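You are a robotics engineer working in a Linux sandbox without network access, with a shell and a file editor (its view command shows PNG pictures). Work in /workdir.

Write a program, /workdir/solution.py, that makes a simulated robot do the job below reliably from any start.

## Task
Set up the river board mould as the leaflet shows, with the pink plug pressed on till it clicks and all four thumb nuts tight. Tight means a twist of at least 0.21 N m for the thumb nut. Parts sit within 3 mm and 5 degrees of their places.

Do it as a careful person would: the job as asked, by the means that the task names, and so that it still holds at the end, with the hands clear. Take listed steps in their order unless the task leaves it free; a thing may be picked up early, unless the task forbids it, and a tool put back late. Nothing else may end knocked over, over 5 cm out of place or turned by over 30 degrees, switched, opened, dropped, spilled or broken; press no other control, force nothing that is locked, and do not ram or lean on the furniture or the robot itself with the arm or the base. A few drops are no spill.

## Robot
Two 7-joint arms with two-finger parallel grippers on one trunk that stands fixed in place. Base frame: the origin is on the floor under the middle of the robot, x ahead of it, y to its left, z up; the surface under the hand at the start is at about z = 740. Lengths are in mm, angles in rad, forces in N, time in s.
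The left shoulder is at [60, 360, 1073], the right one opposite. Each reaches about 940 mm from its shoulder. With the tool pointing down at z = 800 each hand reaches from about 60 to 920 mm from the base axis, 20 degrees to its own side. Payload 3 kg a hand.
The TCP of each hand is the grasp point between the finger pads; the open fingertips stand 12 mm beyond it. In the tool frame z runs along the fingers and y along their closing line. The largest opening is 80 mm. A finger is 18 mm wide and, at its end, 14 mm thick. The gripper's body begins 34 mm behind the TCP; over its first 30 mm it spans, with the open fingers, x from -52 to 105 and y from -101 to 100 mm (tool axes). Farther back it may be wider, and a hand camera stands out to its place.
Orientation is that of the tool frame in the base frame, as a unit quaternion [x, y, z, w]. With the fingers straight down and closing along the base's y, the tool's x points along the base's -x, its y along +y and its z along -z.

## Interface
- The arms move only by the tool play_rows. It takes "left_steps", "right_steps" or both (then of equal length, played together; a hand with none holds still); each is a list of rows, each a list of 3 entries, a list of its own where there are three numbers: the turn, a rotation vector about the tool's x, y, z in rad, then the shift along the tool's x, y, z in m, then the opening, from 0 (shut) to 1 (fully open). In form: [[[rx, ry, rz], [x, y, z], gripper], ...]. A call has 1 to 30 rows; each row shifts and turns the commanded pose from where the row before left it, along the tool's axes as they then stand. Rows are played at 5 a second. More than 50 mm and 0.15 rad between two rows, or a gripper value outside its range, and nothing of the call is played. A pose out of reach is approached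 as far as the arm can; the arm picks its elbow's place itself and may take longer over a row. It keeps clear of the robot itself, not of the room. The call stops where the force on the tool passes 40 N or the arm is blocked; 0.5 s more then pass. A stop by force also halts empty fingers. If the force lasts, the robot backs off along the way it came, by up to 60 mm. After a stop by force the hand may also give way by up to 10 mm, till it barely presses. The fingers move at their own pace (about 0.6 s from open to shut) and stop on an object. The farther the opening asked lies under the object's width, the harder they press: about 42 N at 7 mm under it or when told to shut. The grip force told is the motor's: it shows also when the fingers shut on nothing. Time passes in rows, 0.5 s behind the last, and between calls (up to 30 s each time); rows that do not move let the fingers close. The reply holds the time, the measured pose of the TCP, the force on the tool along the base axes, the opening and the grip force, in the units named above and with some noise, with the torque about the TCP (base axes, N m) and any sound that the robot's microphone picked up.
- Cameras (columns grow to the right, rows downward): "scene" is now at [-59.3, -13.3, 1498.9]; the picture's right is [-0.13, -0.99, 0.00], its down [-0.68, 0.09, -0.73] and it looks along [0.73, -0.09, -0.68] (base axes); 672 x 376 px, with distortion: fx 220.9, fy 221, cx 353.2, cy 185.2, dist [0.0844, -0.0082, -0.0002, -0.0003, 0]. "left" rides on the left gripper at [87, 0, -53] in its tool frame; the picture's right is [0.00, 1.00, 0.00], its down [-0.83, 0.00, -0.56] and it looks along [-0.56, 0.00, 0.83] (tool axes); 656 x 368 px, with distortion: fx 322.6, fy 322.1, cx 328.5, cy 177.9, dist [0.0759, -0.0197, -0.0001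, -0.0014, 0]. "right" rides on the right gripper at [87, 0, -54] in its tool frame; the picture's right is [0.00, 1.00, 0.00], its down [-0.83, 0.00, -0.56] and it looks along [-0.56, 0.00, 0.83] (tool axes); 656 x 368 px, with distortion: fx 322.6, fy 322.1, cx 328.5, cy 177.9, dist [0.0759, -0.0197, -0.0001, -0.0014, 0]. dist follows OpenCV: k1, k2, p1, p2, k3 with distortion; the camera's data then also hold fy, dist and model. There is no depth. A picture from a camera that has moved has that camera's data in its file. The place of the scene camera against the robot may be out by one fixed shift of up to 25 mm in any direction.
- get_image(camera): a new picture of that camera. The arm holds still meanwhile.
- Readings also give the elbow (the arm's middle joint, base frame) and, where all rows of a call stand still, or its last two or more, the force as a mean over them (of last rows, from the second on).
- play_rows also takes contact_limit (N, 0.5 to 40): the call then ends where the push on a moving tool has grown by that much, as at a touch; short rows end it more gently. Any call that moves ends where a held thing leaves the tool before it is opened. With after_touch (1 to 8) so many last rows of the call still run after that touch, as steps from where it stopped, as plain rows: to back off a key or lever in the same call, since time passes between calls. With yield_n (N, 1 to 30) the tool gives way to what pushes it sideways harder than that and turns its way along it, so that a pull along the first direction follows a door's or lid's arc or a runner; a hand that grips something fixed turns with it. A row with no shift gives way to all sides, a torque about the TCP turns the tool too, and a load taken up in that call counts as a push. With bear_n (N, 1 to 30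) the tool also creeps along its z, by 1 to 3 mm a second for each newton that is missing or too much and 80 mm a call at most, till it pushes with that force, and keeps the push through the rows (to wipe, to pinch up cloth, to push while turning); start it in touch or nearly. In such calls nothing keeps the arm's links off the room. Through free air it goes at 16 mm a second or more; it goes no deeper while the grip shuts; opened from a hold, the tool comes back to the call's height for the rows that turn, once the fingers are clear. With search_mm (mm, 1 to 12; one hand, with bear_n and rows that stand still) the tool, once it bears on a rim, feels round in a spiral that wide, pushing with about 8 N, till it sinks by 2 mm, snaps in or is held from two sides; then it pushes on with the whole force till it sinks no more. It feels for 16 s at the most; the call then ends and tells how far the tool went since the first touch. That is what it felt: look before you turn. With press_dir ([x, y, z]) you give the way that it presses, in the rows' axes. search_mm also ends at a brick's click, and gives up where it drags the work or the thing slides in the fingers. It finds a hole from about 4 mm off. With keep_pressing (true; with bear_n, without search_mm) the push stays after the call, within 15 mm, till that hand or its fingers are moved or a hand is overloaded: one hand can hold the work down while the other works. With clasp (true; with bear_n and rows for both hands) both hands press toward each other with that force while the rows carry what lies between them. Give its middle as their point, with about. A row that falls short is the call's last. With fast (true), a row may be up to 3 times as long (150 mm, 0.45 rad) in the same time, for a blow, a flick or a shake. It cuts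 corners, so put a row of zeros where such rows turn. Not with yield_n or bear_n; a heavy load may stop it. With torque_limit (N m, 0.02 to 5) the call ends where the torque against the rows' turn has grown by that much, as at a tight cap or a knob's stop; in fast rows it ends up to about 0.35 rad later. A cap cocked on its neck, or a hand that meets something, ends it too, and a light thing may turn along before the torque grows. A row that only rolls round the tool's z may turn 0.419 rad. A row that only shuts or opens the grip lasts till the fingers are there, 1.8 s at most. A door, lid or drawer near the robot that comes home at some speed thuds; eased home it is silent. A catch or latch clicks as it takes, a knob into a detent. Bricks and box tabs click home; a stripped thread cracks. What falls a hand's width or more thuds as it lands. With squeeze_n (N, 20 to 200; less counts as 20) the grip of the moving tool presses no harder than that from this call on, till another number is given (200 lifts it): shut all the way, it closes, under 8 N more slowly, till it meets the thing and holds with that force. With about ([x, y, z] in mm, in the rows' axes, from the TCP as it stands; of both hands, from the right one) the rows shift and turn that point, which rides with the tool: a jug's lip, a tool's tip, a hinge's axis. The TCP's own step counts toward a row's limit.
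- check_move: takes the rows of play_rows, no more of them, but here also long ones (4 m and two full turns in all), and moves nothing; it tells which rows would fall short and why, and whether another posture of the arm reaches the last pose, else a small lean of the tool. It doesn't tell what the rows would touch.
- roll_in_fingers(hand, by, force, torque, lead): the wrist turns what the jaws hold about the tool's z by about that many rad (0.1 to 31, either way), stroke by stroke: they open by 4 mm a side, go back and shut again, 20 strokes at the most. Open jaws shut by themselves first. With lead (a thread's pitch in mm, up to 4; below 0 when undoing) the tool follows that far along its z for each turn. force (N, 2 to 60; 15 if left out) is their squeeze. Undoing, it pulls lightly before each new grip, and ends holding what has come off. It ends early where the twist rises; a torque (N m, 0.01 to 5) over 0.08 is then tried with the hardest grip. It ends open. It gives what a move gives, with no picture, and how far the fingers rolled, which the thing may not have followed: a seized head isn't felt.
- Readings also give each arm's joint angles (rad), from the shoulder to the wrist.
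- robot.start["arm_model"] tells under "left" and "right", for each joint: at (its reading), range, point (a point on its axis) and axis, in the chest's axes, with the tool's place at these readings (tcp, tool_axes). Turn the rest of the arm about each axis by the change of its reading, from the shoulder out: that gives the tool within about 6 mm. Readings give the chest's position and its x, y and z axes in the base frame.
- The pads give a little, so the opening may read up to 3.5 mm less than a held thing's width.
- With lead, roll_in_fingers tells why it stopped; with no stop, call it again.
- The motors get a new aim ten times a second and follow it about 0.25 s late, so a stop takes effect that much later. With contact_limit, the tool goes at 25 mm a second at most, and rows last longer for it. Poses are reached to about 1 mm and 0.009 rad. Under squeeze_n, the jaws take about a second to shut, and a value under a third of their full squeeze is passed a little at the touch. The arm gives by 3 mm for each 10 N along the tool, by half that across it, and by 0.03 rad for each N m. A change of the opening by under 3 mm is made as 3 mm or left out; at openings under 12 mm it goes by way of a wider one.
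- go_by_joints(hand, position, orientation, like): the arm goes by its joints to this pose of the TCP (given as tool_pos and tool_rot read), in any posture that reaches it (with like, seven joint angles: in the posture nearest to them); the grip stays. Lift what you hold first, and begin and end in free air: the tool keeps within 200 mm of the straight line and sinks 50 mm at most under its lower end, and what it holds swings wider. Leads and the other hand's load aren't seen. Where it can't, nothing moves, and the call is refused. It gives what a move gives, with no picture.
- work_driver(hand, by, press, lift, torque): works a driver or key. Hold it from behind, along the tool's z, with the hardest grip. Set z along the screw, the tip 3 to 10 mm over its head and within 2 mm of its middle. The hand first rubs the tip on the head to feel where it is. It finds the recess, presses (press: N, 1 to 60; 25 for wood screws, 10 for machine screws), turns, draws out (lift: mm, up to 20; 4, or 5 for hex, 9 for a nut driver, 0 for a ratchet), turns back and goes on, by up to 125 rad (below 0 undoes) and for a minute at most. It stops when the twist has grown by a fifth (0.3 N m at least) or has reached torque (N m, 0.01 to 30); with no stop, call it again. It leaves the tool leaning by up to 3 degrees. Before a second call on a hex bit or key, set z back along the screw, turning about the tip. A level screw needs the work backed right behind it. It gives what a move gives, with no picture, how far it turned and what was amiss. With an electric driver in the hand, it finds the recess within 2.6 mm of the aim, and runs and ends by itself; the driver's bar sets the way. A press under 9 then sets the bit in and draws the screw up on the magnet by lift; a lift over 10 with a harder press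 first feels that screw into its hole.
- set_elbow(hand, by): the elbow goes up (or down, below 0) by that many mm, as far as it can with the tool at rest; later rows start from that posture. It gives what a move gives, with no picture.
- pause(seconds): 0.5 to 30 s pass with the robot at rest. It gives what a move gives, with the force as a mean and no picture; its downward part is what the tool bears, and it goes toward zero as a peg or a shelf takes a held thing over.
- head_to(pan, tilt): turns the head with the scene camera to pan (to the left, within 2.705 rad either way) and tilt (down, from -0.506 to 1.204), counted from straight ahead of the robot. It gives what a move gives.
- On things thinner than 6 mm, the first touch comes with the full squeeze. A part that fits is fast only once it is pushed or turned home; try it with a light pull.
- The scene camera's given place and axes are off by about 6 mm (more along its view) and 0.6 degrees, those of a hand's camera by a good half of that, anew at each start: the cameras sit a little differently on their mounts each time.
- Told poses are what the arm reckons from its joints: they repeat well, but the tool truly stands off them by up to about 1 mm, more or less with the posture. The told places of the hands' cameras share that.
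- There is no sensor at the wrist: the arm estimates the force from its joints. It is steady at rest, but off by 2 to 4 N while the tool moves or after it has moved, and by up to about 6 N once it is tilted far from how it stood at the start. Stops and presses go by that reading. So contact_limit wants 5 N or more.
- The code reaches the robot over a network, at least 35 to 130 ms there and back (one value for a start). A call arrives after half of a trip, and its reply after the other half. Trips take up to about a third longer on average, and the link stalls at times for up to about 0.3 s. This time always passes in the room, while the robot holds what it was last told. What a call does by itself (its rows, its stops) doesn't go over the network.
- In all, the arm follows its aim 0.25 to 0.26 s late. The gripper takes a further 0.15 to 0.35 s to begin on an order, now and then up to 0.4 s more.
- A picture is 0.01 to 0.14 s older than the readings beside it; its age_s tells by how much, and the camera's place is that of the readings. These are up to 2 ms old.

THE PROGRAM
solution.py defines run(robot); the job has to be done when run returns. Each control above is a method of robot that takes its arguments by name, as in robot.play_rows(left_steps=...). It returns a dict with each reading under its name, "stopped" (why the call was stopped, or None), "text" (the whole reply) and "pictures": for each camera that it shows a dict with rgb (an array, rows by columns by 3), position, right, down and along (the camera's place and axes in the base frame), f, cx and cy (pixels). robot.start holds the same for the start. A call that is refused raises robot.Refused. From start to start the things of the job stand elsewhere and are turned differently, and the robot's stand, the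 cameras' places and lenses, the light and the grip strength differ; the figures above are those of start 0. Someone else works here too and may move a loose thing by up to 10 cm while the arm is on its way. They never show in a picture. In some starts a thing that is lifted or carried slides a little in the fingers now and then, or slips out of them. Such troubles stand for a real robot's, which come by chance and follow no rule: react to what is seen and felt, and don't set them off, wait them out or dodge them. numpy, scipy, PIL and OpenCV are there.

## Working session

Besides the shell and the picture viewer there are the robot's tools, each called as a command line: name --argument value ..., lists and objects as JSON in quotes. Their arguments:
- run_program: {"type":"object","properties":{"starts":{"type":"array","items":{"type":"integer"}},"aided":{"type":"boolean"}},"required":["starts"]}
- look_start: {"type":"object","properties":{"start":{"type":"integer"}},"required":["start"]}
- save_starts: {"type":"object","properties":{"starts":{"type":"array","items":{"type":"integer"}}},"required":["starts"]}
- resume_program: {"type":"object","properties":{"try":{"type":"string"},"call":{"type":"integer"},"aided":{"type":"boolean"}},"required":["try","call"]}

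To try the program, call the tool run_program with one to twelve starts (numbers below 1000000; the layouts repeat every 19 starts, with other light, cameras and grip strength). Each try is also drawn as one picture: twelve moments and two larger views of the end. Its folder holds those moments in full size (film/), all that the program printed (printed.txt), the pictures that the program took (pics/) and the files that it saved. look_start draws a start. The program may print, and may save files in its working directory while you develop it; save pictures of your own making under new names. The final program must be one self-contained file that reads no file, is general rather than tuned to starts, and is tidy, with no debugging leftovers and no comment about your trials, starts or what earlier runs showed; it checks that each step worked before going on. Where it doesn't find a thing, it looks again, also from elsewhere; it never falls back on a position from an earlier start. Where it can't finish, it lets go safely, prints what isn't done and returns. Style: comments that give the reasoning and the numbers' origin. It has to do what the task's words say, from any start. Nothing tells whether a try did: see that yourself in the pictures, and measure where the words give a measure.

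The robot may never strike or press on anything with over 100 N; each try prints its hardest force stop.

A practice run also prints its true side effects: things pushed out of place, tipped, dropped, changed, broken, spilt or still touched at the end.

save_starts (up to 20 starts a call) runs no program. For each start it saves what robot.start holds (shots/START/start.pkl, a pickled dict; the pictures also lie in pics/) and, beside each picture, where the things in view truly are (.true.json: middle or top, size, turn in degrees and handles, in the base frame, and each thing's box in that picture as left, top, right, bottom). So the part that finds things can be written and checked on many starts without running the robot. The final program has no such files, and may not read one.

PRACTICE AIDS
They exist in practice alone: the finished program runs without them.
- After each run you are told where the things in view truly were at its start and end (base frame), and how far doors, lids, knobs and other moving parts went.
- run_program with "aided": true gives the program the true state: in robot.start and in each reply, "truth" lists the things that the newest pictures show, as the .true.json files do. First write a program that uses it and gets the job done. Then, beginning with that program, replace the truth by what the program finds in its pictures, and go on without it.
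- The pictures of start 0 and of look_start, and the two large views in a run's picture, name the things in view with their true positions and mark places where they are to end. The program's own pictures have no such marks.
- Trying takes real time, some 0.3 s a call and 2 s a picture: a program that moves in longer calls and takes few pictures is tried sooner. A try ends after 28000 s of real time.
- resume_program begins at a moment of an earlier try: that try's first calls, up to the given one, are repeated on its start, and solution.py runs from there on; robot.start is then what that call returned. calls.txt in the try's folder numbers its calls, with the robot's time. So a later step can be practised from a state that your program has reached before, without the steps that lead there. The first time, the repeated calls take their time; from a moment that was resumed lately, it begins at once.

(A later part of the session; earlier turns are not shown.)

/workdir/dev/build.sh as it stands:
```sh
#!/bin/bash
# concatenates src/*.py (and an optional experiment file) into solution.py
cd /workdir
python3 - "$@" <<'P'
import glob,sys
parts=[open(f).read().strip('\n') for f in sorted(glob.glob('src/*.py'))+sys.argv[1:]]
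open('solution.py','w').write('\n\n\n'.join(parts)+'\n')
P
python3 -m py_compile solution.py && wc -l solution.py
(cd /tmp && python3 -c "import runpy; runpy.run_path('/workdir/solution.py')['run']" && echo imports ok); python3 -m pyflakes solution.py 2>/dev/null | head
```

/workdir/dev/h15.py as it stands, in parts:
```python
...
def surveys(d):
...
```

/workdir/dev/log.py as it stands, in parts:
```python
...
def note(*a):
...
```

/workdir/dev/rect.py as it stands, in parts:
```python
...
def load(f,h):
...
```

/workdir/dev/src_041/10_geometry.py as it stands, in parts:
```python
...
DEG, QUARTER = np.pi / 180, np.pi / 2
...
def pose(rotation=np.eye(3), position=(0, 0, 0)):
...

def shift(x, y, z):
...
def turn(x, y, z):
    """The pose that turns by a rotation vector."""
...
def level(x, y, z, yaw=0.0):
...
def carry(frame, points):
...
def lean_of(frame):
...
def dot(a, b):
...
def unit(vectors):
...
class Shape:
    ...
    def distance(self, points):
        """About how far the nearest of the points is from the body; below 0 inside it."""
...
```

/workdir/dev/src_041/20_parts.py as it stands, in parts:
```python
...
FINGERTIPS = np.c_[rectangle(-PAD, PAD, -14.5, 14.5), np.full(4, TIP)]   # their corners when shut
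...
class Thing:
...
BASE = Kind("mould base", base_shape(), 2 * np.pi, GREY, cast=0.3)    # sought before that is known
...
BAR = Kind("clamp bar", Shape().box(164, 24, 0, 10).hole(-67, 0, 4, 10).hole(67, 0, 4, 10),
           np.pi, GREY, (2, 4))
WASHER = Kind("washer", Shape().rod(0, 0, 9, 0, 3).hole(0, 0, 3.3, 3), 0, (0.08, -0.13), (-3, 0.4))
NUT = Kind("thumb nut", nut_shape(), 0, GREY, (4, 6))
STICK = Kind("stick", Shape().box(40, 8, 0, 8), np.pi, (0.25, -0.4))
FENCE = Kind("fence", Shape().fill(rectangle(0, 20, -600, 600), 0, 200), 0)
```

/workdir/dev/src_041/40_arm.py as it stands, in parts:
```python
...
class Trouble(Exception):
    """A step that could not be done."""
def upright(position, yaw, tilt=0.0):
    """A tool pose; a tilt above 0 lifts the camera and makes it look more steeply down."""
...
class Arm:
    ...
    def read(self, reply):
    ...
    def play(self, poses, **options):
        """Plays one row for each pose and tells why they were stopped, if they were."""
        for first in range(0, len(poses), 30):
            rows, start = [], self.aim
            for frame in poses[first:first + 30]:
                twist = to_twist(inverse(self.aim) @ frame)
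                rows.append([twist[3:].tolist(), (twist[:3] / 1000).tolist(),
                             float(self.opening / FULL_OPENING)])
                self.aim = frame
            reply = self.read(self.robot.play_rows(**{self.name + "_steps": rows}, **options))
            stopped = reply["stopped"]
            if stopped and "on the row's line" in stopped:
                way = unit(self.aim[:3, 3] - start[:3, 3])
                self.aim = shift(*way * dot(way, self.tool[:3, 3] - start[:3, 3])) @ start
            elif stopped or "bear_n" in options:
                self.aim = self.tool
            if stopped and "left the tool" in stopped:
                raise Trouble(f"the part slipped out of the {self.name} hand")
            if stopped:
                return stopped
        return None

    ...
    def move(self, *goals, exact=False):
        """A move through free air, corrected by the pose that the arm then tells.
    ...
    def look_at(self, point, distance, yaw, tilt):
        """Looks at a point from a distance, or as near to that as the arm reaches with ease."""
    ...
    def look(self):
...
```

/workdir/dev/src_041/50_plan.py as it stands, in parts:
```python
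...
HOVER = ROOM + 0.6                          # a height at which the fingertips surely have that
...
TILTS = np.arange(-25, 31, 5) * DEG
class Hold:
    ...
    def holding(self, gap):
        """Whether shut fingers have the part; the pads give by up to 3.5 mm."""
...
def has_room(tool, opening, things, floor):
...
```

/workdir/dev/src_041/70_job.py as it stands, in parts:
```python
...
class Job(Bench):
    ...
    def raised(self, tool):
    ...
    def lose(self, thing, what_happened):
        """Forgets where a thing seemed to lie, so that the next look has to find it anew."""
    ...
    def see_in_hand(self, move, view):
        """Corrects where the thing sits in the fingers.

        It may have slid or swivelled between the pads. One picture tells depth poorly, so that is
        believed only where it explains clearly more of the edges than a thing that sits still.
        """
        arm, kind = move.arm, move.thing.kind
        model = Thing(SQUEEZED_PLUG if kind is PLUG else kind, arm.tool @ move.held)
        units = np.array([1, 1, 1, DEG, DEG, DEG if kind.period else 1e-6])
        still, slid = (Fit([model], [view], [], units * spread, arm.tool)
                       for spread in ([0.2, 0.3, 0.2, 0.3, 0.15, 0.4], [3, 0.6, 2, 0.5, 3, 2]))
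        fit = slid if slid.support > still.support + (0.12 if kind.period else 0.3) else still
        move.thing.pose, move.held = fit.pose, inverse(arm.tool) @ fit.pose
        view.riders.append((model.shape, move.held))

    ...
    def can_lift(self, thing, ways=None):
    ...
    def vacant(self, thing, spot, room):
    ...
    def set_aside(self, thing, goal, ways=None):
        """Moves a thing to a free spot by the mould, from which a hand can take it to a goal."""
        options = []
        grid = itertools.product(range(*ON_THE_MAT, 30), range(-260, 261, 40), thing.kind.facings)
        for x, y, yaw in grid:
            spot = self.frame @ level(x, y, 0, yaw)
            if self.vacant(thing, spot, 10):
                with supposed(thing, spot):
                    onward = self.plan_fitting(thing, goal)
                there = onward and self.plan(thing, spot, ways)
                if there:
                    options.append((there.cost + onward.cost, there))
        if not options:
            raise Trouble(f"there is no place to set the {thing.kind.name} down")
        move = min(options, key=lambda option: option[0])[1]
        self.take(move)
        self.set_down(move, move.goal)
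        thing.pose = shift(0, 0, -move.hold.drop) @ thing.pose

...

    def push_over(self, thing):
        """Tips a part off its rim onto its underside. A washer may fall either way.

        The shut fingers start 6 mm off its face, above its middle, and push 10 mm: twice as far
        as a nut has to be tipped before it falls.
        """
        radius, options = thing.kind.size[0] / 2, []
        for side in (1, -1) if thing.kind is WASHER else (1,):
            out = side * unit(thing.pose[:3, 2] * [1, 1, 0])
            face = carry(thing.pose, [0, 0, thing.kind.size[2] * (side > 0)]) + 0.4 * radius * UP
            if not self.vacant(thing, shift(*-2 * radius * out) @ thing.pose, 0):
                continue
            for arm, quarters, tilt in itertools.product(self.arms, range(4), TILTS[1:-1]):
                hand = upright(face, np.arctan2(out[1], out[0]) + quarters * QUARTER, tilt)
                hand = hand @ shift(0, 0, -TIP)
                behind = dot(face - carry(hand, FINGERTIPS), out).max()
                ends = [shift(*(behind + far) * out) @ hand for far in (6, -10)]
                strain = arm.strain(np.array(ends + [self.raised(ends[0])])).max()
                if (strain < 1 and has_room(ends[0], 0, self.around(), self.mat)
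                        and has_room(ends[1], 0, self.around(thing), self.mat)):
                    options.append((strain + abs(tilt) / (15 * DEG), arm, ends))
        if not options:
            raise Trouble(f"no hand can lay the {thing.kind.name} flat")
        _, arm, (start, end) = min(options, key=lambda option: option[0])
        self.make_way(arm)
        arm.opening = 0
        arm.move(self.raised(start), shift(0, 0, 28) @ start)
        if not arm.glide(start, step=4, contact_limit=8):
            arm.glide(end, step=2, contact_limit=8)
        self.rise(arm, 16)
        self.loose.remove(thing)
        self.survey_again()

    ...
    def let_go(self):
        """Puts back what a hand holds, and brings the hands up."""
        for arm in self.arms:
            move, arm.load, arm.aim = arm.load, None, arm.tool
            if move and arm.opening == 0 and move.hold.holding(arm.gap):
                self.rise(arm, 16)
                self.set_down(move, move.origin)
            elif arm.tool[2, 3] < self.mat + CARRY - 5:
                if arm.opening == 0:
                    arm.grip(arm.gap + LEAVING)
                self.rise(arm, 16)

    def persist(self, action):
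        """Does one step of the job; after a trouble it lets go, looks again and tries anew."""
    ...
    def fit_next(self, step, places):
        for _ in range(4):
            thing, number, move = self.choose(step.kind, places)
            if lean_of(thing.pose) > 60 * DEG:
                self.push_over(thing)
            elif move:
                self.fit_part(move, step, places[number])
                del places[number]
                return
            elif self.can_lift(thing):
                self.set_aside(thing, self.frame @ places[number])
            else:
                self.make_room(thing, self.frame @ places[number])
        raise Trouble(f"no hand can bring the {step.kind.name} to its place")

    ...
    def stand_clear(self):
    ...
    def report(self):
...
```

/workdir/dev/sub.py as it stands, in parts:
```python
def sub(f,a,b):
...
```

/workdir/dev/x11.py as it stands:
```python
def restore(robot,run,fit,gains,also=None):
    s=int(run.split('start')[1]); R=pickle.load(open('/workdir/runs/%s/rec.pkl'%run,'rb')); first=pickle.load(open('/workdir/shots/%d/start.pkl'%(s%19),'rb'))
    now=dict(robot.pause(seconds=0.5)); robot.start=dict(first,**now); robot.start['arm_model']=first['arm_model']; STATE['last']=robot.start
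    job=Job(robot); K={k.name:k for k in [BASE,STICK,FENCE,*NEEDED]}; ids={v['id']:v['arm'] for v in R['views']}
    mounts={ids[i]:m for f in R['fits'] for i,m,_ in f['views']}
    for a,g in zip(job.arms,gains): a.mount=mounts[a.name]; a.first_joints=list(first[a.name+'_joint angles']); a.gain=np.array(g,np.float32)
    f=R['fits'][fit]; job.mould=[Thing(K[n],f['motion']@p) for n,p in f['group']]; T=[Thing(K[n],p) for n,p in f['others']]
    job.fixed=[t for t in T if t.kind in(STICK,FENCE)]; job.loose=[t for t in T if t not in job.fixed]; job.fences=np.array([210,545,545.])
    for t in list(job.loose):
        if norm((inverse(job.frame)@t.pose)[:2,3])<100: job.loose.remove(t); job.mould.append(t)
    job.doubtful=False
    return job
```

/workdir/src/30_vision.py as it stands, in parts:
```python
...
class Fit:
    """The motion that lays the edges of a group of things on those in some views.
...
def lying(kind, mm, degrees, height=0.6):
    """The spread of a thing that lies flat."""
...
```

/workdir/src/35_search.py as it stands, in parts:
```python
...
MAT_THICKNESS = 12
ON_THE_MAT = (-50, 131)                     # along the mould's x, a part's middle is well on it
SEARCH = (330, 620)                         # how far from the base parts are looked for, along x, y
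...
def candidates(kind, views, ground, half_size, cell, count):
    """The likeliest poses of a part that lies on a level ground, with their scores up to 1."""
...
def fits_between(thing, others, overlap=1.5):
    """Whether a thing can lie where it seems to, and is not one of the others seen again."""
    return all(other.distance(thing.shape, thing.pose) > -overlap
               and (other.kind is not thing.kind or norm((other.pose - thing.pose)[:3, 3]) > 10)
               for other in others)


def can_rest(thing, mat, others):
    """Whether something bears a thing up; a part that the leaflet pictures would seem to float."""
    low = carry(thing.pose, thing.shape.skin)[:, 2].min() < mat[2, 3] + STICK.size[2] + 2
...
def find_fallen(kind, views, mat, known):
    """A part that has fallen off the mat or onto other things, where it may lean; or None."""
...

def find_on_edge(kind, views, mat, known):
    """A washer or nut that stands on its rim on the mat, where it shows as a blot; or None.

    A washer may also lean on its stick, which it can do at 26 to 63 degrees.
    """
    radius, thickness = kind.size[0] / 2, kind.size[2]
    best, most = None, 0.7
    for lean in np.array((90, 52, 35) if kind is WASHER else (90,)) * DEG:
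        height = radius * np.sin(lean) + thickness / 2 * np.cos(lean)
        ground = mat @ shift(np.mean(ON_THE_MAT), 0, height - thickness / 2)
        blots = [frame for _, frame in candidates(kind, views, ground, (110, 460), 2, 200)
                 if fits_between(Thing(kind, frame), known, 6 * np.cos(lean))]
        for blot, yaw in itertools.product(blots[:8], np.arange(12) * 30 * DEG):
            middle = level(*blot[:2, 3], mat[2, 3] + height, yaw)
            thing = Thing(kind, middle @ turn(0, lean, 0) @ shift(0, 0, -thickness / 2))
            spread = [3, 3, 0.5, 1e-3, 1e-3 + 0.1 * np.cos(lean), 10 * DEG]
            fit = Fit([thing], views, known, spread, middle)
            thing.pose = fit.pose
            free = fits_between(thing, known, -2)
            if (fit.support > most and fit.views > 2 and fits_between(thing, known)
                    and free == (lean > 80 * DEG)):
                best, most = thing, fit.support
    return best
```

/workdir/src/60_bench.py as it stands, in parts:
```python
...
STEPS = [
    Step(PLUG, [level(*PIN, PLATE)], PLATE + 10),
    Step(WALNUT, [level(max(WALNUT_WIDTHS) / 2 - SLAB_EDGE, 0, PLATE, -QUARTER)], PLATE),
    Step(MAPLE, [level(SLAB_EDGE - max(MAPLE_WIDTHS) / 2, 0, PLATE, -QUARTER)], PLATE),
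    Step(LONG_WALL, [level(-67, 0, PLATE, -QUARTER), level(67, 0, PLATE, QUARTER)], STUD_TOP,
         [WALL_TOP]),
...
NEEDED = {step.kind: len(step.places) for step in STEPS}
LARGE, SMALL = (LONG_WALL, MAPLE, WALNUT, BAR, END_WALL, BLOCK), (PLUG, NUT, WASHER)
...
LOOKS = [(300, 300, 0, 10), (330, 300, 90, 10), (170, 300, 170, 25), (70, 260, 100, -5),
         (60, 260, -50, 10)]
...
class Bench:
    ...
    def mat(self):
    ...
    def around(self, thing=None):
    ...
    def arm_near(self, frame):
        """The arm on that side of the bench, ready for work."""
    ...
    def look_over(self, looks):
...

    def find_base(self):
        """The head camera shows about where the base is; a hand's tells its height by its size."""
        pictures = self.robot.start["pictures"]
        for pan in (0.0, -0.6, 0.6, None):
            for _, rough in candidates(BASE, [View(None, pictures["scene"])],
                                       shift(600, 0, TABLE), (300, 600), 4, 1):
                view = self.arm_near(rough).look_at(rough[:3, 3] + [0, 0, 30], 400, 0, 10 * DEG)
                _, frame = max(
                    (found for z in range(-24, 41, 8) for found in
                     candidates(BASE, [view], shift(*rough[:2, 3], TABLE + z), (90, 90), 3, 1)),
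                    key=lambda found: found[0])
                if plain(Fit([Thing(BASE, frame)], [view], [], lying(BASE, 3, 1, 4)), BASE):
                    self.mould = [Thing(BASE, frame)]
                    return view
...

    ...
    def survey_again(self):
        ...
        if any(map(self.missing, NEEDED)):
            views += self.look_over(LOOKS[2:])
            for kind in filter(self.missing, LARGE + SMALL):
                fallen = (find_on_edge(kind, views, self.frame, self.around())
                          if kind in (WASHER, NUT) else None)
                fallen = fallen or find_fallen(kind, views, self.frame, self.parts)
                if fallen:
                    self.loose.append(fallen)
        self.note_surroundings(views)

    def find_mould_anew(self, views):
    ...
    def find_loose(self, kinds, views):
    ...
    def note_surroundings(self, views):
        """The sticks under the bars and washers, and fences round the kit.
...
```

```bash
cd /workdir; cat > dev/h17.py <<'E'
exec(open('/workdir/dev/h15.py').read().split("if len(sys.argv)")[0])
for tag,views,mould,loose,fixed in surveys('041_start67'):
    if tag.split('@')[1] not in sys.argv[1:]: continue
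    fr=mould[0].pose; loose=[t for t in loose if t.kind is not WASHER or t.pose[1,3]>0]; known=mould+loose+fixed
    for n in sorted({6,len(views)}):
        v=views[:n]; o=[]
        for h,P,half in((-12,(57,-490),SEARCH),(-2,(53,-489),SEARCH),(4.5,(120,-436),None)):
            g=fr@shift(0 if half else 40,0,h); C=candidates(WASHER,v,g,half or (110,460),2,400); C=[c for c in C if fits_between(Thing(WASHER,c[1]),known,0 if half else 4)]
            d=[norm((inverse(fr)@f)[:2,3]-P) for s,f in C]; i=int(np.argmin(d)); o+=['h%g rank %d score %.2f d %.0f top %.2f'%(h,i,C[i][0],d[i],C[0][0])]
        f=Fit([Thing(WASHER,fr@level(57,-490,-12))],v,known,lying(WASHER,1.5,1,1.5))
        m=fr@level(120,-436,7.2,-QUARTER); e=Fit([Thing(WASHER,m@turn(0,45*DEG,0)@shift(0,0,-1.5))],v,known,[3,3,.5,1e-3,.07,10*DEG],m); t=Thing(WASHER,e.pose)
        print(tag,n,*o,'| table sup %.2f views %d'%(f.support,f.views),'| lean sup %.2f views %d gap %.1f lean %.0f'%(e.support,e.views,min(k.distance(t.shape,t.pose) for k in known),lean_of(e.pose)/DEG),sep='  ')
E
timeout 570 python3 dev/h17.py 301 361 377 433 455 528
```

```text
41_67@301  6  h-12 rank 0 score 0.94 d 1 top 0.94  h-2 rank 0 score 0.72 d 1 top 0.72  h4.5 rank 0 score 0.66 d 3 top 0.66  | table sup 1.00 views 2  | lean sup 0.95 views 1 gap 0.4 lean 43
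41_67@301  12  h-12 rank 0 score 0.94 d 1 top 0.94  h-2 rank 0 score 0.72 d 1 top 0.72  h4.5 rank 0 score 0.66 d 3 top 0.66  | table sup 1.00 views 2  | lean sup 0.95 views 1 gap 0.4 lean 43
41_67@361  6  h-12 rank 0 score 0.68 d 2 top 0.68  h-2 rank 0 score 0.69 d 7 top 0.69  h4.5 rank 0 score 0.66 d 0 top 0.66  | table sup 0.00 views 0  | lean sup 0.91 views 1 gap 0.2 lean 41
41_67@377  6  h-12 rank 0 score 0.95 d 1 top 0.95  h-2 rank 0 score 0.94 d 5 top 0.94  h4.5 rank 0 score 0.71 d 2 top 0.71  | table sup 1.00 views 1  | lean sup 0.88 views 3 gap 0.3 lean 42
41_67@377  12  h-12 rank 0 score 0.95 d 1 top 0.95  h-2 rank 0 score 0.94 d 5 top 0.94  h4.5 rank 0 score 0.71 d 2 top 0.71  | table sup 1.00 views 1  | lean sup 0.88 views 3 gap 0.3 lean 42
41_67@433  6  h-12 rank 0 score 0.94 d 1 top 0.94  h-2 rank 0 score 0.93 d 5 top 0.93  h4.5 rank 0 score 0.56 d 2 top 0.56  | table sup 1.00 views 1  | lean sup 0.88 views 1 gap -0.2 lean 42
41_67@455  6  h-12 rank 11 score 0.59 d 2 top 0.65  h-2 rank 8 score 0.60 d 7 top 0.70  h4.5 rank 0 score 0.67 d 0 top 0.67  | table sup 0.00 views 0  | lean sup 0.93 views 2 gap 0.2 lean 41
41_67@455  12  h-12 rank 10 score 0.59 d 2 top 0.65  h-2 rank 6 score 0.60 d 7 top 0.66  h4.5 rank 0 score 0.62 d 0 top 0.62  | table sup 0.00 views 0  | lean sup 0.93 views 2 gap 0.4 lean 42
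41_67@528  6  h-12 rank 0 score 0.94 d 2 top 0.94  h-2 rank 0 score 0.76 d 1 top 0.76  h4.5 rank 36 score 0.35 d 9 top 0.56  | table sup 1.00 views 2  | lean sup 0.20 views 1 gap -2.9 lean 46
41_67@528  12  h-12 rank 0 score 0.94 d 2 top 0.94  h-2 rank 0 score 0.76 d 1 top 0.76  h4.5 rank 29 score 0.35 d 9 top 0.53  | table sup 1.00 views 2  | lean sup 0.20 views 1 gap -2.9 lean 46
```

```bash
cd /workdir; cat > /tmp/e.py <<'E'
exec(open('/workdir/dev/sub.py').read())
sub('35_search.py','''    """Whether a thing can lie where it seems to, and is not one of the others seen again."""
    return all(other.distance(thing.shape, thing.pose) > -overlap
               and (other.kind is not thing.kind or norm((other.pose - thing.pose)[:3, 3]) > 10)
               for other in others)
''','''    """Whether a thing can lie where it seems to, and is not one of the others seen again."""
    def same(other):                        # at a wrong height, it also seems to lie to one side
        apart = (other.pose - thing.pose)[:3, 3]
        return other.kind is thing.kind and norm(apart) < 10 + min(abs(apart[2]), 25)

    return all(other.distance(thing.shape, thing.pose) > -overlap and not same(other)
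               for other in others)
''')
s=open('src/35_search.py').read(); s=s[:s.index('def find_on_edge')]+'''def blots(kind, views, mat, height, known):
    """The likeliest spots at a height, on the mat or by it, that have a round part's size and hue.

    However the part lies, it shows as such a blot.
    """
    ground = mat @ shift(np.mean(ON_THE_MAT), 0, height)
    return [frame for _, frame in candidates(kind, views, ground, (130, 540), 2, 200)
            if fits_between(Thing(kind, frame), [t for t in known if t.kind is not STICK], 0)][:4]


def find_on_edge(kind, views, mat, known):
    """A washer or nut that stands free on its rim, or a washer that leans on its stick; or None.

    Against a stick it can lean by 26 to 63 degrees.
    """
    radius, half = kind.size[0] / 2, kind.size[2] / 2
    stances = [(QUARTER, 0), (QUARTER, -MAT_THICKNESS), (52 * DEG, 0), (35 * DEG, 0)]
    best, most = None, 0.75
    for lean, floor in stances if kind is WASHER else stances[:2]:
        height = floor + radius * np.sin(lean) + half * np.cos(lean)
        spread = [3, 3, 0.5, 1e-3, 1e-3 + 8 * DEG * np.cos(lean), 10 * DEG]
        for blot, yaw in itertools.product(blots(kind, views, mat, height - half, known),
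                                           np.arange(12) * 30 * DEG):
            middle = level(*blot[:2, 3], mat[2, 3] + height, yaw)
            thing = Thing(kind, middle @ turn(0, lean, 0) @ shift(0, 0, -half))
            fit = Fit([thing], views, known, spread, middle)
            thing.pose = fit.pose
            if (fit.support > most and fit.views > 2 and fits_between(thing, known)
                    and fits_between(thing, known, -2) == (lean == QUARTER)):
                best, most = thing, fit.support
    return best
'''
open('src/35_search.py','w').write(s)
sub('60_bench.py','''    def find_base(self):''','''    def look_closely(self, spot):
        """Three looks at a spot on the bench, with the hand's whole width inside the fences."""
        x, y, _ = (inverse(self.frame) @ spot)[:3, 3]
        _, left, right = self.fences - 100
        point = carry(self.frame, [min(x, ON_THE_MAT[1]), np.clip(y, -right, left), 0])
        arm = self.arm_near(spot)
        return [arm.look_at(point, 220, yaw * DEG, 10 * DEG) for yaw in (-50, 0, 50)]

    def find_base(self):''')
sub('60_bench.py','''            views += self.look_over(LOOKS[2:])
            for kind in filter(self.missing, LARGE + SMALL):
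                fallen = (find_on_edge(kind, views, self.frame, self.around())
                          if kind in (WASHER, NUT) else None)
                fallen = fallen or find_fallen(kind, views, self.frame, self.parts)
                if fallen:
                    self.loose.append(fallen)
        self.note_surroundings(views)
''','''            self.search_thoroughly(views)
        self.note_surroundings(views)

    def search_thoroughly(self, views):
        """Adds more looks to the views, and finds parts that lie in other ways than they did."""
        views += self.look_over(LOOKS[2:])
        for kind in filter(self.missing, SMALL):
            for blot in blots(kind, views, self.frame, 0, self.around()):
                views += self.look_closely(blot)
        self.find_loose(SMALL, views)
        for kind in filter(self.missing, LARGE + SMALL):
            fallen = (find_on_edge(kind, views, self.frame, self.around())
                      if kind in (WASHER, NUT) else None)
            fallen = fallen or find_fallen(kind, views, self.frame, self.parts)
            if fallen:
                self.loose.append(fallen)
''')
sub('40_arm.py','''            if stopped and "left the tool" in stopped:
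''','''            if stopped and "left the tool" in stopped:
                self.load = None
''')
sub('70_job.py','''        arm, kind = move.arm, move.thing.kind
        model =''','''        arm, kind = move.arm, move.thing.kind
        if arm.gap < move.hold.width / 2:
            self.lose(move.thing, "the fingers have lost their hold on the")
        model =''')
sub('70_job.py','''            if move and arm.opening == 0 and move.hold.holding(arm.gap):
''','''            if move and arm.opening == 0 and arm.gap > 1.5:     # half a washer's thickness
''')
s=open('src/70_job.py').read(); a=s.index('    def push_over'); b=s.index('        if not options:\n            raise Trouble(f"no hand can lay')
s=s[:a]+'''    def push_over(self, thing):
        """Lays a part flat that stands on its rim or leans. A washer may fall either way.

        The shut fingers start 6 mm off it, above its middle and above any stick. They push to
        10 mm past its foot: twice as far as a nut has to be tipped before it falls.
        """
        skin, radius, options = carry(thing.pose, thing.shape.skin), thing.kind.size[0] / 2, []
        floor = skin[:, 2].min()
        middle = np.r_[skin[:, :2].mean(axis=0),
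                       floor + max(0.7 * np.ptp(skin[:, 2]), STICK.size[2] + HOVER)]
        push = 10 + 2 * radius * abs(thing.pose[2, 2])
        for side in (1, -1) if thing.kind is WASHER else (1,):
            out = side * unit(thing.pose[:3, 2] * [1, 1, 0])
            if not all(self.vacant(thing, shift(*-far * out) @ thing.pose, 0)
                       for far in (radius, 2 * radius)):
                continue
            for arm, quarters, tilt in itertools.product(self.arms, range(4), TILTS[1:-1]):
                hand = upright(middle, np.arctan2(out[1], out[0]) + quarters * QUARTER, tilt)
                hand = hand @ shift(6 * np.sign(tilt), 0, 0)    # its lower edge does the pushing
                tips = carry(hand, FINGERTIPS)
                hand = shift(0, 0, middle[2] - tips[:, 2].min()) @ hand
                behind = dot(skin, out).max() - dot(tips, out).min()
                ends = [shift(*(behind + far) * out) @ hand for far in (6, -push)]
                strain = arm.strain(np.array(ends + [self.raised(ends[0])])).max()
                if (strain < 1 and has_room(ends[0], 0, self.around(), floor)
                        and has_room(ends[1], 0, self.around(thing), floor)):
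                    options.append((strain + abs(tilt) / (15 * DEG), arm, ends))
'''+s[b:]
open('src/70_job.py','w').write(s)
sub('70_job.py','''            if lean_of(thing.pose) > 60 * DEG:''','''            if lean_of(thing.pose) > (24 if thing.kind is WASHER else 60) * DEG:''')
E
python3 /tmp/e.py; awk 'length>100' src/*.py; dev/build.sh dev/log.py dev/x3.py; sed -n '496,503p' runs/041_start67/log.txt | cut -c1-150; sed -n '296,303p' runs/041_start67/calls.txt | cut -c1-150; grep -n "fit 1[23][0-9] " runs/041_start67/log.txt | cut -c1-70 | head -20
```

```text
1936 solution.py
imports ok
296 image right
  fit 125 approach clamp bar 1 sup 1.00 [ 0.05  0.22  0.6  -0.   -0.   -0.01] 0.0s
297 play {right: 9, contact_limit: 10} t 566.6 [ 789.4 -527.7  772.5] F [-0.6  0.1  0.3] J [-0.2  1.  -0.1]  gap 34.3 0.1  
298 play {right: 3} t 568.2 [ 789.4 -527.7  772.5] F [ 0.3 -0.4  0.3] J [-0.2  1.  -0.1]  gap 23.4 34.8  
299 play {right: 11} t 570.7 [ 789.6 -528.3  884.7] F [-0.6  0.1 -0.4] J [-0.2  0.8 -0.1]  gap 0.0 24.3 stopped in row 11 (right hand): the held thing
# TROUBLE take the part slipped out of the right hand
300 play {right: 7} t 572.6 [ 640.3 -453.4  972.1] F [1.3 0.1 0. ] J [-0.   0.3 -0.1]  gap 80.1 0.0  
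301 image right
296 564.2 s get_image
297 566.6 s play_rows
298 568.2 s play_rows
299 570.7 s play_rows
300 572.6 s play_rows
301 572.7 s get_image
302 576.2 s play_rows
303 576.3 s get_image
474:  fit 120 <genexpr> clamp bar 1 sup 0.97 [ 0.07  0.06 -0.39 -0.02 
476:  fit 121 find_mould mould base 10 sup 0.91 [-0.02 -0.07  0.46  0.
486:  fit 122 find_mould mould base 10 sup 0.97 [-0.51  0.58  0.1   0.
487:  fit 123 lies_at clamp bar 1 sup 0.97 [ 0.42  0.27 -0.04 -0.    0
494:  fit 124 approach clamp bar 1 sup 1.00 [ 0.05  0.01  0.11 -0.    
497:  fit 125 approach clamp bar 1 sup 1.00 [ 0.05  0.22  0.6  -0.   -
538:  fit 126 approach clamp bar 1 sup 0.99 [-0.29  0.04  0.22 -0.   -
541:  fit 127 approach clamp bar 1 sup 0.99 [ 0.43 -0.03  0.67 -0.    
546:  fit 128 <genexpr> clamp bar 1 sup 0.93 [ 0.01 -0.08  0.02 -0.01 
547:  fit 129 <genexpr> clamp bar 1 sup 0.94 [-0.02 -0.12  0.47 -0.05 
551:  fit 130 <genexpr> clamp bar 1 sup 1.00 [-0.09  0.03 -0.   -0.01 
552:  fit 131 <genexpr> clamp bar 1 sup 1.00 [-0.31 -0.02  0.53  0.01 
554:  fit 132 find_mould mould base 11 sup 0.96 [ 0.1  -0.08 -0.05  0.
557:  fit 133 <genexpr> clamp bar 1 sup 0.99 [-0.13 -0.   -0.05  0.   
558:  fit 134 <genexpr> clamp bar 1 sup 1.00 [-0.25  0.06  0.31 -0.01 
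560:  fit 135 find_mould mould base 11 sup 0.94 [-0.39  0.03  0.28  0.
570:  fit 136 find_mould mould base 11 sup 0.96 [ 0.14 -0.28  0.04  0.
571:  fit 137 lies_at clamp bar 1 sup 0.94 [-0.35  0.33 -0.03 -0.    0
575:  fit 138 find_mould mould base 12 sup 0.96 [-0.11 -0.23 -0.11  0.
579:  fit 139 find_mould mould base 12 sup 0.97 [-0.19  0.28  0.35 -0.
```

```bash
cd /workdir; grep "# gains" runs/041_start67/log.txt; cat > dev/x13.py <<'E'
def _run(robot):
    g=[l for l in open('/workdir/runs/041_start67/log.txt') if l.startswith('# gains')][0]
    job=restore(robot,'041_start67',123,[np.array(x.split(),float) for x in re.findall(r'\[(.*?)\]',g)])
    R=pickle.load(open('/workdir/runs/041_start67/rec.pkl','rb')); K={k.name:k for k in [BASE,STICK,FENCE,*NEEDED]}
    T=[Thing(K[n],p) for n,p in R['fits'][125]['others']]; fr=T[0].pose
    job.fixed=[t for t in T if t.kind in(STICK,FENCE)]; job.mould=[t for t in T if t not in job.fixed and abs((inverse(fr)@t.pose)[1,3])<130]; job.loose=[t for t in T if t not in job.fixed+job.mould]
    job.doubtful=True; note(len(job.mould),len(job.loose))
    try:
        for step in STEPS[-3:-1]:
            places=list(step.places)[step.kind is BAR:]
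            while places: job.persist(lambda: job.fit_next(step,places))
    except Trouble as e: job.undone.append(str(e))
    job.stand_clear(); print(job.report())
E
sed -i "s/    for t in list(job.loose):/    for t in list(job.loose)[:0 if len(job.mould)==1 else None]:/" dev/x11.py; dev/build.sh dev/log.py dev/x3.py dev/x11.py dev/x13.py
```

```text
# gains [1.   0.99 0.96] [1.05 1.04 1.02]
1965 solution.py
imports ok
```

resume_program --try "041_start67" --call 299

```text
start 67: the program ran to its end; ended at 1107 s after 244 calls; force stops 0; side effects: none; picture: runs/042_start67/film.png
truly, at the start (base frame, mm): mould base middle [692.0, -154.0, 792.0], turned -92.0 degrees; long wall middle [743.0, 30.0, 770.0], turned 178.0 degrees; end wall middle [818.0, 157.0, 770.0], turned -92.0 degrees; walnut slab middle [720.0, 93.0, 762.0], turned -2.0 degrees; press block middle [668.0, 162.0, 760.0], turned -92.0 degrees; clamp bar middle [794.0, 212.0, 765.0], turned -92.0 degrees; long wall middle [731.0, -342.0, 770.0], turned -2.0 degrees; end wall middle [797.0, -473.0, 770.0], turned -92.0 degrees; maple slab middle [704.0, -404.0, 762.0], turned 178.0 degrees; press block middle [647.0, -468.0, 760.0], turned -92.0 degrees; clamp bar middle [770.0, -527.0, 765.0], turned -92.0 degrees; thick washer middle [761.0, 272.0, 761.0], turned -92.0 degrees; thick washer middle [826.0, 269.0, 761.0], turned -92.0 degrees; thick washer middle [733.0, -584.0, 761.0], turned -92.0 degrees; thick washer middle [798.0, -586.0, 761.0], turned -92.0 degrees; thumb nut middle [666.0, 219.0, 760.0], turned -2.0 degrees
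truly, at the end (base frame, mm): mould base middle [692.0, -154.0, 792.0], turned -92.0 degrees; long wall middle [625.0, -152.0, 790.0], turned -92.0 degrees; end wall middle [697.0, -38.0, 790.0], turned -92.0 degrees; walnut slab middle [657.0, -154.0, 782.0], turned -92.0 degrees; press block middle [694.0, -99.0, 800.0], turned -92.0 degrees; clamp bar middle [694.0, -99.0, 813.0], turned -92.0 degrees; long wall middle [760.0, -156.0, 790.0], turned 88.0 degrees; end wall middle [689.0, -270.0, 790.0], turned -92.0 degrees; maple slab middle [726.0, -155.0, 782.0], turned 88.0 degrees; press block middle [690.0, -210.0, 800.0], turned -92.0 degrees; clamp bar middle [690.0, -209.0, 813.0], turned 88.0 degrees; thick washer middle [627.0, -97.0, 819.0], turned -123.0 degrees; thick washer middle [623.0, -207.0, 819.0], turned -137.0 degrees; thick washer middle [762.0, -102.0, 819.0], turned 19.0 degrees; thick washer middle [757.0, -212.0, 819.0], turned 10.0 degrees; thumb nut middle [667.0, 219.0, 760.0], turned -2.0 degrees
Not done: 4 x thumb nut not put in.
```

```bash
cd /workdir; grep -nE "^# (====|stock|TROUBLE|   |staged|lowered)" runs/042_start67/log.txt | sed 's/stic\[.*//; s/\[ *-\?[0-9.]* *-\?[0-9.]* *-\?[0-9.]* *-\?[0-9.]* *-\?[0-9.]* *-\?[0-9.]*\] \[.*\]$//; s/thum\[[^]]*\] //g' | cut -c1-170; grep -A9 "PUSH" runs/042_start67/log.txt | sed 's/  */ /g' | cut -c1-130
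```

```text
60:# stock 110s [ 691.73 -153.55  750.96   -0.     -0.     -1.74] {} 
61:#    wash[121,428,9,0] wash[56,428,9,0] clam[108,-411,0,178] wash[55,-490,-11,0] wash[120,-436,6,-91] 
62:# ==== clamp bar [ 108. -411.] -> [  0. -55.] right [-20.   0.  14.] [-1.74 -0.   -0.  ] 383.15
91:# lowered True rise 24.9 [-0.09 -0.19  0.33 -0.11  0.04 -0.02]
99:# ==== washer [ 53. 429.] -> [-67.  55.] left [0. 0. 9.] [-32.   0.  -0.] 408.45
131:# lowered True rise 9.9 [-0.14  0.    0.29 -0.05 -0.12 -0.14]
134:# ==== washer [  56. -491.] -> [67. 55.] right [ 0.   0.  12.4] [13.1 -0.  -0. ] 426.82
166:# lowered True rise 13.3 [ 0.58 -0.33 -0.26  0.35 -0.07  0.14]
169:# ==== washer [119. 429.] -> [-67. -55.] left [-1.29  0.    8.82] [-46.93   0.   -10.  ] 446.09
202:# lowered True rise 8.34 [-0.56  0.15  0.16  0.2  -0.01  0.06]
205:# ==== PUSH washer 
269:# stock 111s [ 691.92 -153.49  750.96    0.      0.     -1.84] {} 
270:#    wash[120,-436,6,-86] 
271:# ==== PUSH washer 
294:# stock 20s [ 691.88 -153.36  750.96    0.      0.     -1.79] {} 
295:#    wash[120,-442,1,0] 
296:# ==== washer [ 120. -442.] -> [ 67. -55.] right [ 5.03  0.   13.14] [13.21  0.   -5.  ] 615.14
328:# lowered True rise 13.3 [-0.13 -0.12  0.1  -0.47  0.16  0.24]
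# ==== PUSH washer [ 120.38 -436.08 6.49] [-0.03 -0.63 0.78]
139 play {left: 20} t 858.6 [ 438. 450.3 1034.7] F [-0.5 -0.5 1.5] J [ 0.1 -0.5 -0.3] gap 23.9 0.1 
140 play {right: 16} t 862.5 [ 804.6 -565.9 800.8] F [ 0.1 -0.4 -0.4] J [-0.2 1. -0.1] gap 0.0 27.1 
141 play {right: 9, contact_limit: 8} t 864.8 [ 805.1 -565.7 772.5] F [-0.6 0.7 -0.1] J [-0.2 1.1 -0.1] gap 0.0 27.6 
142 play {right: 17, contact_limit: 8} t 866.5 [ 804.7 -569. 772.6] F [-0.3 1.6 -0.9] J [-0.2 1.1 -0.1] gap 0.0 27.2 stopped in ro
143 play {right: 9} t 868.8 [ 804.8 -569.7 883.9] F [ 0.9 -0.2 1.8] J [-0.2 0.9 -0.1] gap 0.0 26.8 
144 play {right: 7} t 870.8 [ 702.2 -431.6 971.4] F [-0.2 0.9 0.2] J [-0.1 0.5 -0. ] gap 79.6 0.1 
145 image right
146 play {right: 15} t 874.4 [ 758.9 -487.7 971.5] F [-0.2 0.5 0.4] J [-0.3 0.6 0.2] gap 79.6 0.0 
147 image right
--
# ==== PUSH washer [ 120.31 -435.72 6.04] [-0.02 -0.64 0.77]
202 play {left: 13} t 1016.3 [ 437.3 448. 1031.2] F [ 0.6 -1.2 2.2] J [ 0.1 -0.5 -0.3] gap 80.1 0.0 
203 play {left: 3} t 1017.4 [ 440.3 450.3 1034.2] F [ 1. -0.3 -0.1] J [ 0.1 -0.5 -0.3] gap 80.1 0.1 
204 go_b {hand: left, position: [439.9, 449.9, 1033.1], like: [0.12, -0.36, 0.14, 2.43, 0.06, 1.06, 0.22], orientation: [0.0, 1.0,
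205 play {right: 16} t 1022.2 [ 804.9 -565.2 802. ] F [ 1.5 -0.1 1. ] J [-0.2 1. -0.1] gap 0.0 27.9 
206 play {right: 9, contact_limit: 8} t 1024.5 [ 805.9 -565.5 774.7] F [0.9 0.1 0.7] J [-0.2 1.1 -0.1] gap 0.0 26.8 
207 play {right: 17, contact_limit: 8} t 1028.5 [ 804.7 -595.2 774. ] F [1.4 1.5 1.2] J [-0.3 1.1 -0.1] gap 0.0 27.6 
208 play {right: 9} t 1030.8 [ 804.2 -595.5 886.4] F [-0.1 1.7 -0.4] J [-0.3 0.9 -0.1] gap 0.0 27.3 
209 play {right: 8} t 1033.0 [ 678.1 -454.5 973. ] F [1.4 1.5 0.6] J [-0.1 0.4 -0.1] gap 80.1 0.1 
210 image right
```

```bash
cd /workdir; python3 - <<'E'
exec(open('/workdir/dev/sub.py').read())
sub('70_job.py','''        middle = np.r_[skin[:, :2].mean(axis=0),
                       floor + max(0.7 * np.ptp(skin[:, 2]), STICK.size[2] + HOVER)]
''','''        height = max(0.7 * np.ptp(skin[:, 2]), STICK.size[2] + 2.6)
        middle = np.r_[skin[:, :2].mean(axis=0), floor + height]
''')
sub('70_job.py','''The shut fingers start 6 mm off it, above its middle and above any stick. They push to
        10 mm past its foot: twice as far as a nut has to be tipped before it falls.''','''The shut fingers start 6 mm off it, above its middle and just clear of a stick. They push
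        to 10 mm past its foot: twice as far as a nut has to be tipped before it falls.''')
E
cat > dev/x14.py <<'E'
def _run(robot):
    g=[l for l in open('/workdir/runs/041_start67/log.txt') if l.startswith('# gains')][0]
    job=restore(robot,'041_start67',157,[np.array(x.split(),float) for x in re.findall(r'\[(.*?)\]',g)])
    R=pickle.load(open('/workdir/runs/041_start67/rec.pkl','rb')); K={k.name:k for k in [BASE,STICK,FENCE,*NEEDED]}; f=R['fits'][157]
    T=[Thing(K[n],p) for n,p in f['others']+f['group']]; fr=T[0].pose; w=T[-1]
    job.fixed=[t for t in T if t.kind in(STICK,FENCE)]; job.mould=[t for t in T if t not in job.fixed and abs((inverse(fr)@t.pose)[1,3])<130]; job.loose=[t for t in T if t not in job.fixed+job.mould]
    m=job.can_lift(w); a=job.arms[0]; a.opening=0; a.load=m; note(len(job.mould),len(job.loose),m.arm.name,a.gap)
    first=[lambda: job.see_in_hand(m,a.look())]
    try:
        job.persist(lambda: first and first.pop()())
        step=STEPS[-2]; places=[p for p in step.places if not(p[0,3]<0 and p[1,3]>0)]
        while places: job.persist(lambda: job.fit_next(step,places))
    except Trouble as e: job.undone.append(str(e))
    job.stand_clear(); print(job.report())
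E
dev/build.sh dev/log.py dev/x3.py dev/x11.py dev/x14.py
```

```text
1966 solution.py
imports ok
```

resume_program --try "041_start67" --call 489

```text
start 67: the program ran to its end; ended at 1218 s after 83 calls; force stops 0; side effects: none; picture: runs/043_start67/film.png
truly, at the start (base frame, mm): mould base middle [692.0, -154.0, 792.0], turned -92.0 degrees; long wall middle [743.0, 30.0, 770.0], turned 178.0 degrees; end wall middle [818.0, 157.0, 770.0], turned -92.0 degrees; walnut slab middle [720.0, 93.0, 762.0], turned -2.0 degrees; press block middle [668.0, 162.0, 760.0], turned -92.0 degrees; clamp bar middle [794.0, 212.0, 765.0], turned -92.0 degrees; long wall middle [731.0, -342.0, 770.0], turned -2.0 degrees; end wall middle [797.0, -473.0, 770.0], turned -92.0 degrees; maple slab middle [704.0, -404.0, 762.0], turned 178.0 degrees; press block middle [647.0, -468.0, 760.0], turned -92.0 degrees; clamp bar middle [770.0, -527.0, 765.0], turned -92.0 degrees; thick washer middle [761.0, 272.0, 761.0], turned -92.0 degrees; thick washer middle [826.0, 269.0, 761.0], turned -92.0 degrees; thick washer middle [733.0, -584.0, 761.0], turned -92.0 degrees; thick washer middle [798.0, -586.0, 761.0], turned -92.0 degrees; thumb nut middle [666.0, 219.0, 760.0], turned -2.0 degrees
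truly, at the end (base frame, mm): mould base middle [692.0, -154.0, 792.0], turned -92.0 degrees; long wall middle [625.0, -151.0, 790.0], turned -92.0 degrees; end wall middle [697.0, -38.0, 790.0], turned -92.0 degrees; walnut slab middle [657.0, -154.0, 782.0], turned -92.0 degrees; press block middle [694.0, -99.0, 800.0], turned -92.0 degrees; clamp bar middle [694.0, -99.0, 813.0], turned -92.0 degrees; long wall middle [760.0, -156.0, 790.0], turned 88.0 degrees; end wall middle [688.0, -270.0, 790.0], turned -92.0 degrees; maple slab middle [726.0, -155.0, 782.0], turned 88.0 degrees; press block middle [690.0, -209.0, 800.0], turned -92.0 degrees; clamp bar middle [690.0, -208.0, 813.0], turned 88.0 degrees; thick washer middle [760.0, -101.0, 819.0], turned 172.0 degrees; thick washer middle [623.0, -207.0, 819.0], turned -138.0 degrees; thick washer middle [732.0, -646.0, 741.0], turned -59.0 degrees; thick washer middle [757.0, -210.0, 819.0], turned 169.0 degrees; thumb nut middle [666.0, 219.0, 760.0], turned -2.0 degrees
Trying again: the fingers have lost their hold on the washer.
Not done: 4 x thumb nut not put in.
```

```bash
cd /workdir; grep -nE "^# (====|stock|TROUBLE|   |staged|lowered|[0-9])" runs/043_start67/log.txt | sed 's/stic\[.*//; s/\[ *-\?[0-9.]* *-\?[0-9.]* *-\?[0-9.]* *-\?[0-9.]* *-\?[0-9.]* *-\?[0-9.]*\] \[.*\]$//; s/thum\[[^]]*\] //g' | cut -c1-170; sed -n 1,14p runs/043_start67/log.txt | sed 's/  */ /g' | cut -c1-130; grep -E "^[0-9]+ image" runs/043_start67/log.txt | tail -12 | tr '\n' ' '
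```

```text
2:# 13 6 right 2.6
4:# TROUBLE see_in_hand the fingers have lost their hold on the washer
25:# stock 16s [ 691.64 -152.98  750.96    0.      0.     -1.86] {} 
26:#    wash[120,428,10,0] wash[123,-449,1,0] wash[-3,252,1,0] 
27:# ==== washer [120. 428.] -> [-67. -55.] left [-1.29  0.    8.82] [-46.86   0.   -10.  ] 179.3
59:# lowered True rise 8.34 [-0.03  0.18 -1.04 -0.21  0.08 -0.17]
62:# ==== washer [ -3. 251.] -> [67. 55.] right [ 4.01  0.   13.78] [ 13.1  -0.  -10. ] 198.15
94:# lowered True rise 13.3 [ 0.32  0.2  -0.33  0.1   0.28  0.06]
97:# ==== washer [ 124. -448.] -> [ 67. -55.] right [ 1.81  0.   14.75] [ 12.98  -0.   -20.  ] 217.9
129:# lowered True rise 13.3 [-0.04  0.23  0.08  0.17 -0.1  -0.  ]
1 paus {seconds: 0.5} t 1069.5 [ 795. -589.8 885.8] F [0.4 0.7 0.3] J [-0.1 1. -0.3] gap 2.6 34.9 
# 13 6 right 2.6
2 image right
# TROUBLE see_in_hand the fingers have lost their hold on the washer
3 play {right: 5} t 1071.2 [ 795.2 -590. 902.7] F [ 0.9 0.3 -0.1] J [-0.1 0.9 -0.3] gap 2.6 34.9 
4 play {right: 7} t 1073.1 [ 795.6 -589.4 780.8] F [1.7 1.3 3.7] J [-0.1 1.1 -0.3] gap 2.6 34.5 
5 play {right: 9, contact_limit: 8} t 1074.6 [ 795.6 -589.6 780.8] F [1.4 0.5 2. ] J [-0.1 1.1 -0.3] gap 2.6 34.8 stopped in row 5
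6 play {right: 3} t 1076.2 [ 795.3 -589.4 780.4] F [1.5 1. 0.5] J [-0.1 1.1 -0.3] gap 23.4 0.1 
7 play {right: 9} t 1078.5 [ 795.6 -589. 886.1] F [0.3 0.6 1.4] J [-0.1 0.9 -0.3] gap 23.4 0.1 
8 play {left: 6} t 1080.3 [ 440. 449.4 1033. ] F [0.2 0.8 1.7] J [ 0.1 -0.5 -0.3] gap 80.1 0.0 
9 play {right: 7} t 1082.2 [ 677.7 -455.4 971.6] F [0. 0. 0.6] J [ 0.1 0.4 -0.3] gap 79.8 0.1 
10 image right
11 play {right: 15} t 1085.8 [ 722.1 -529.4 972.2] F [1.4 1. 1.1] J [-0.1 0.5 -0.1] gap 79.8 0.1 
12 image right
32 image left 34 image left 46 image right 48 image right 52 image right 55 image right 57 image right 65 image right 67 image right 71 image right 74 image right 76 image right 
```

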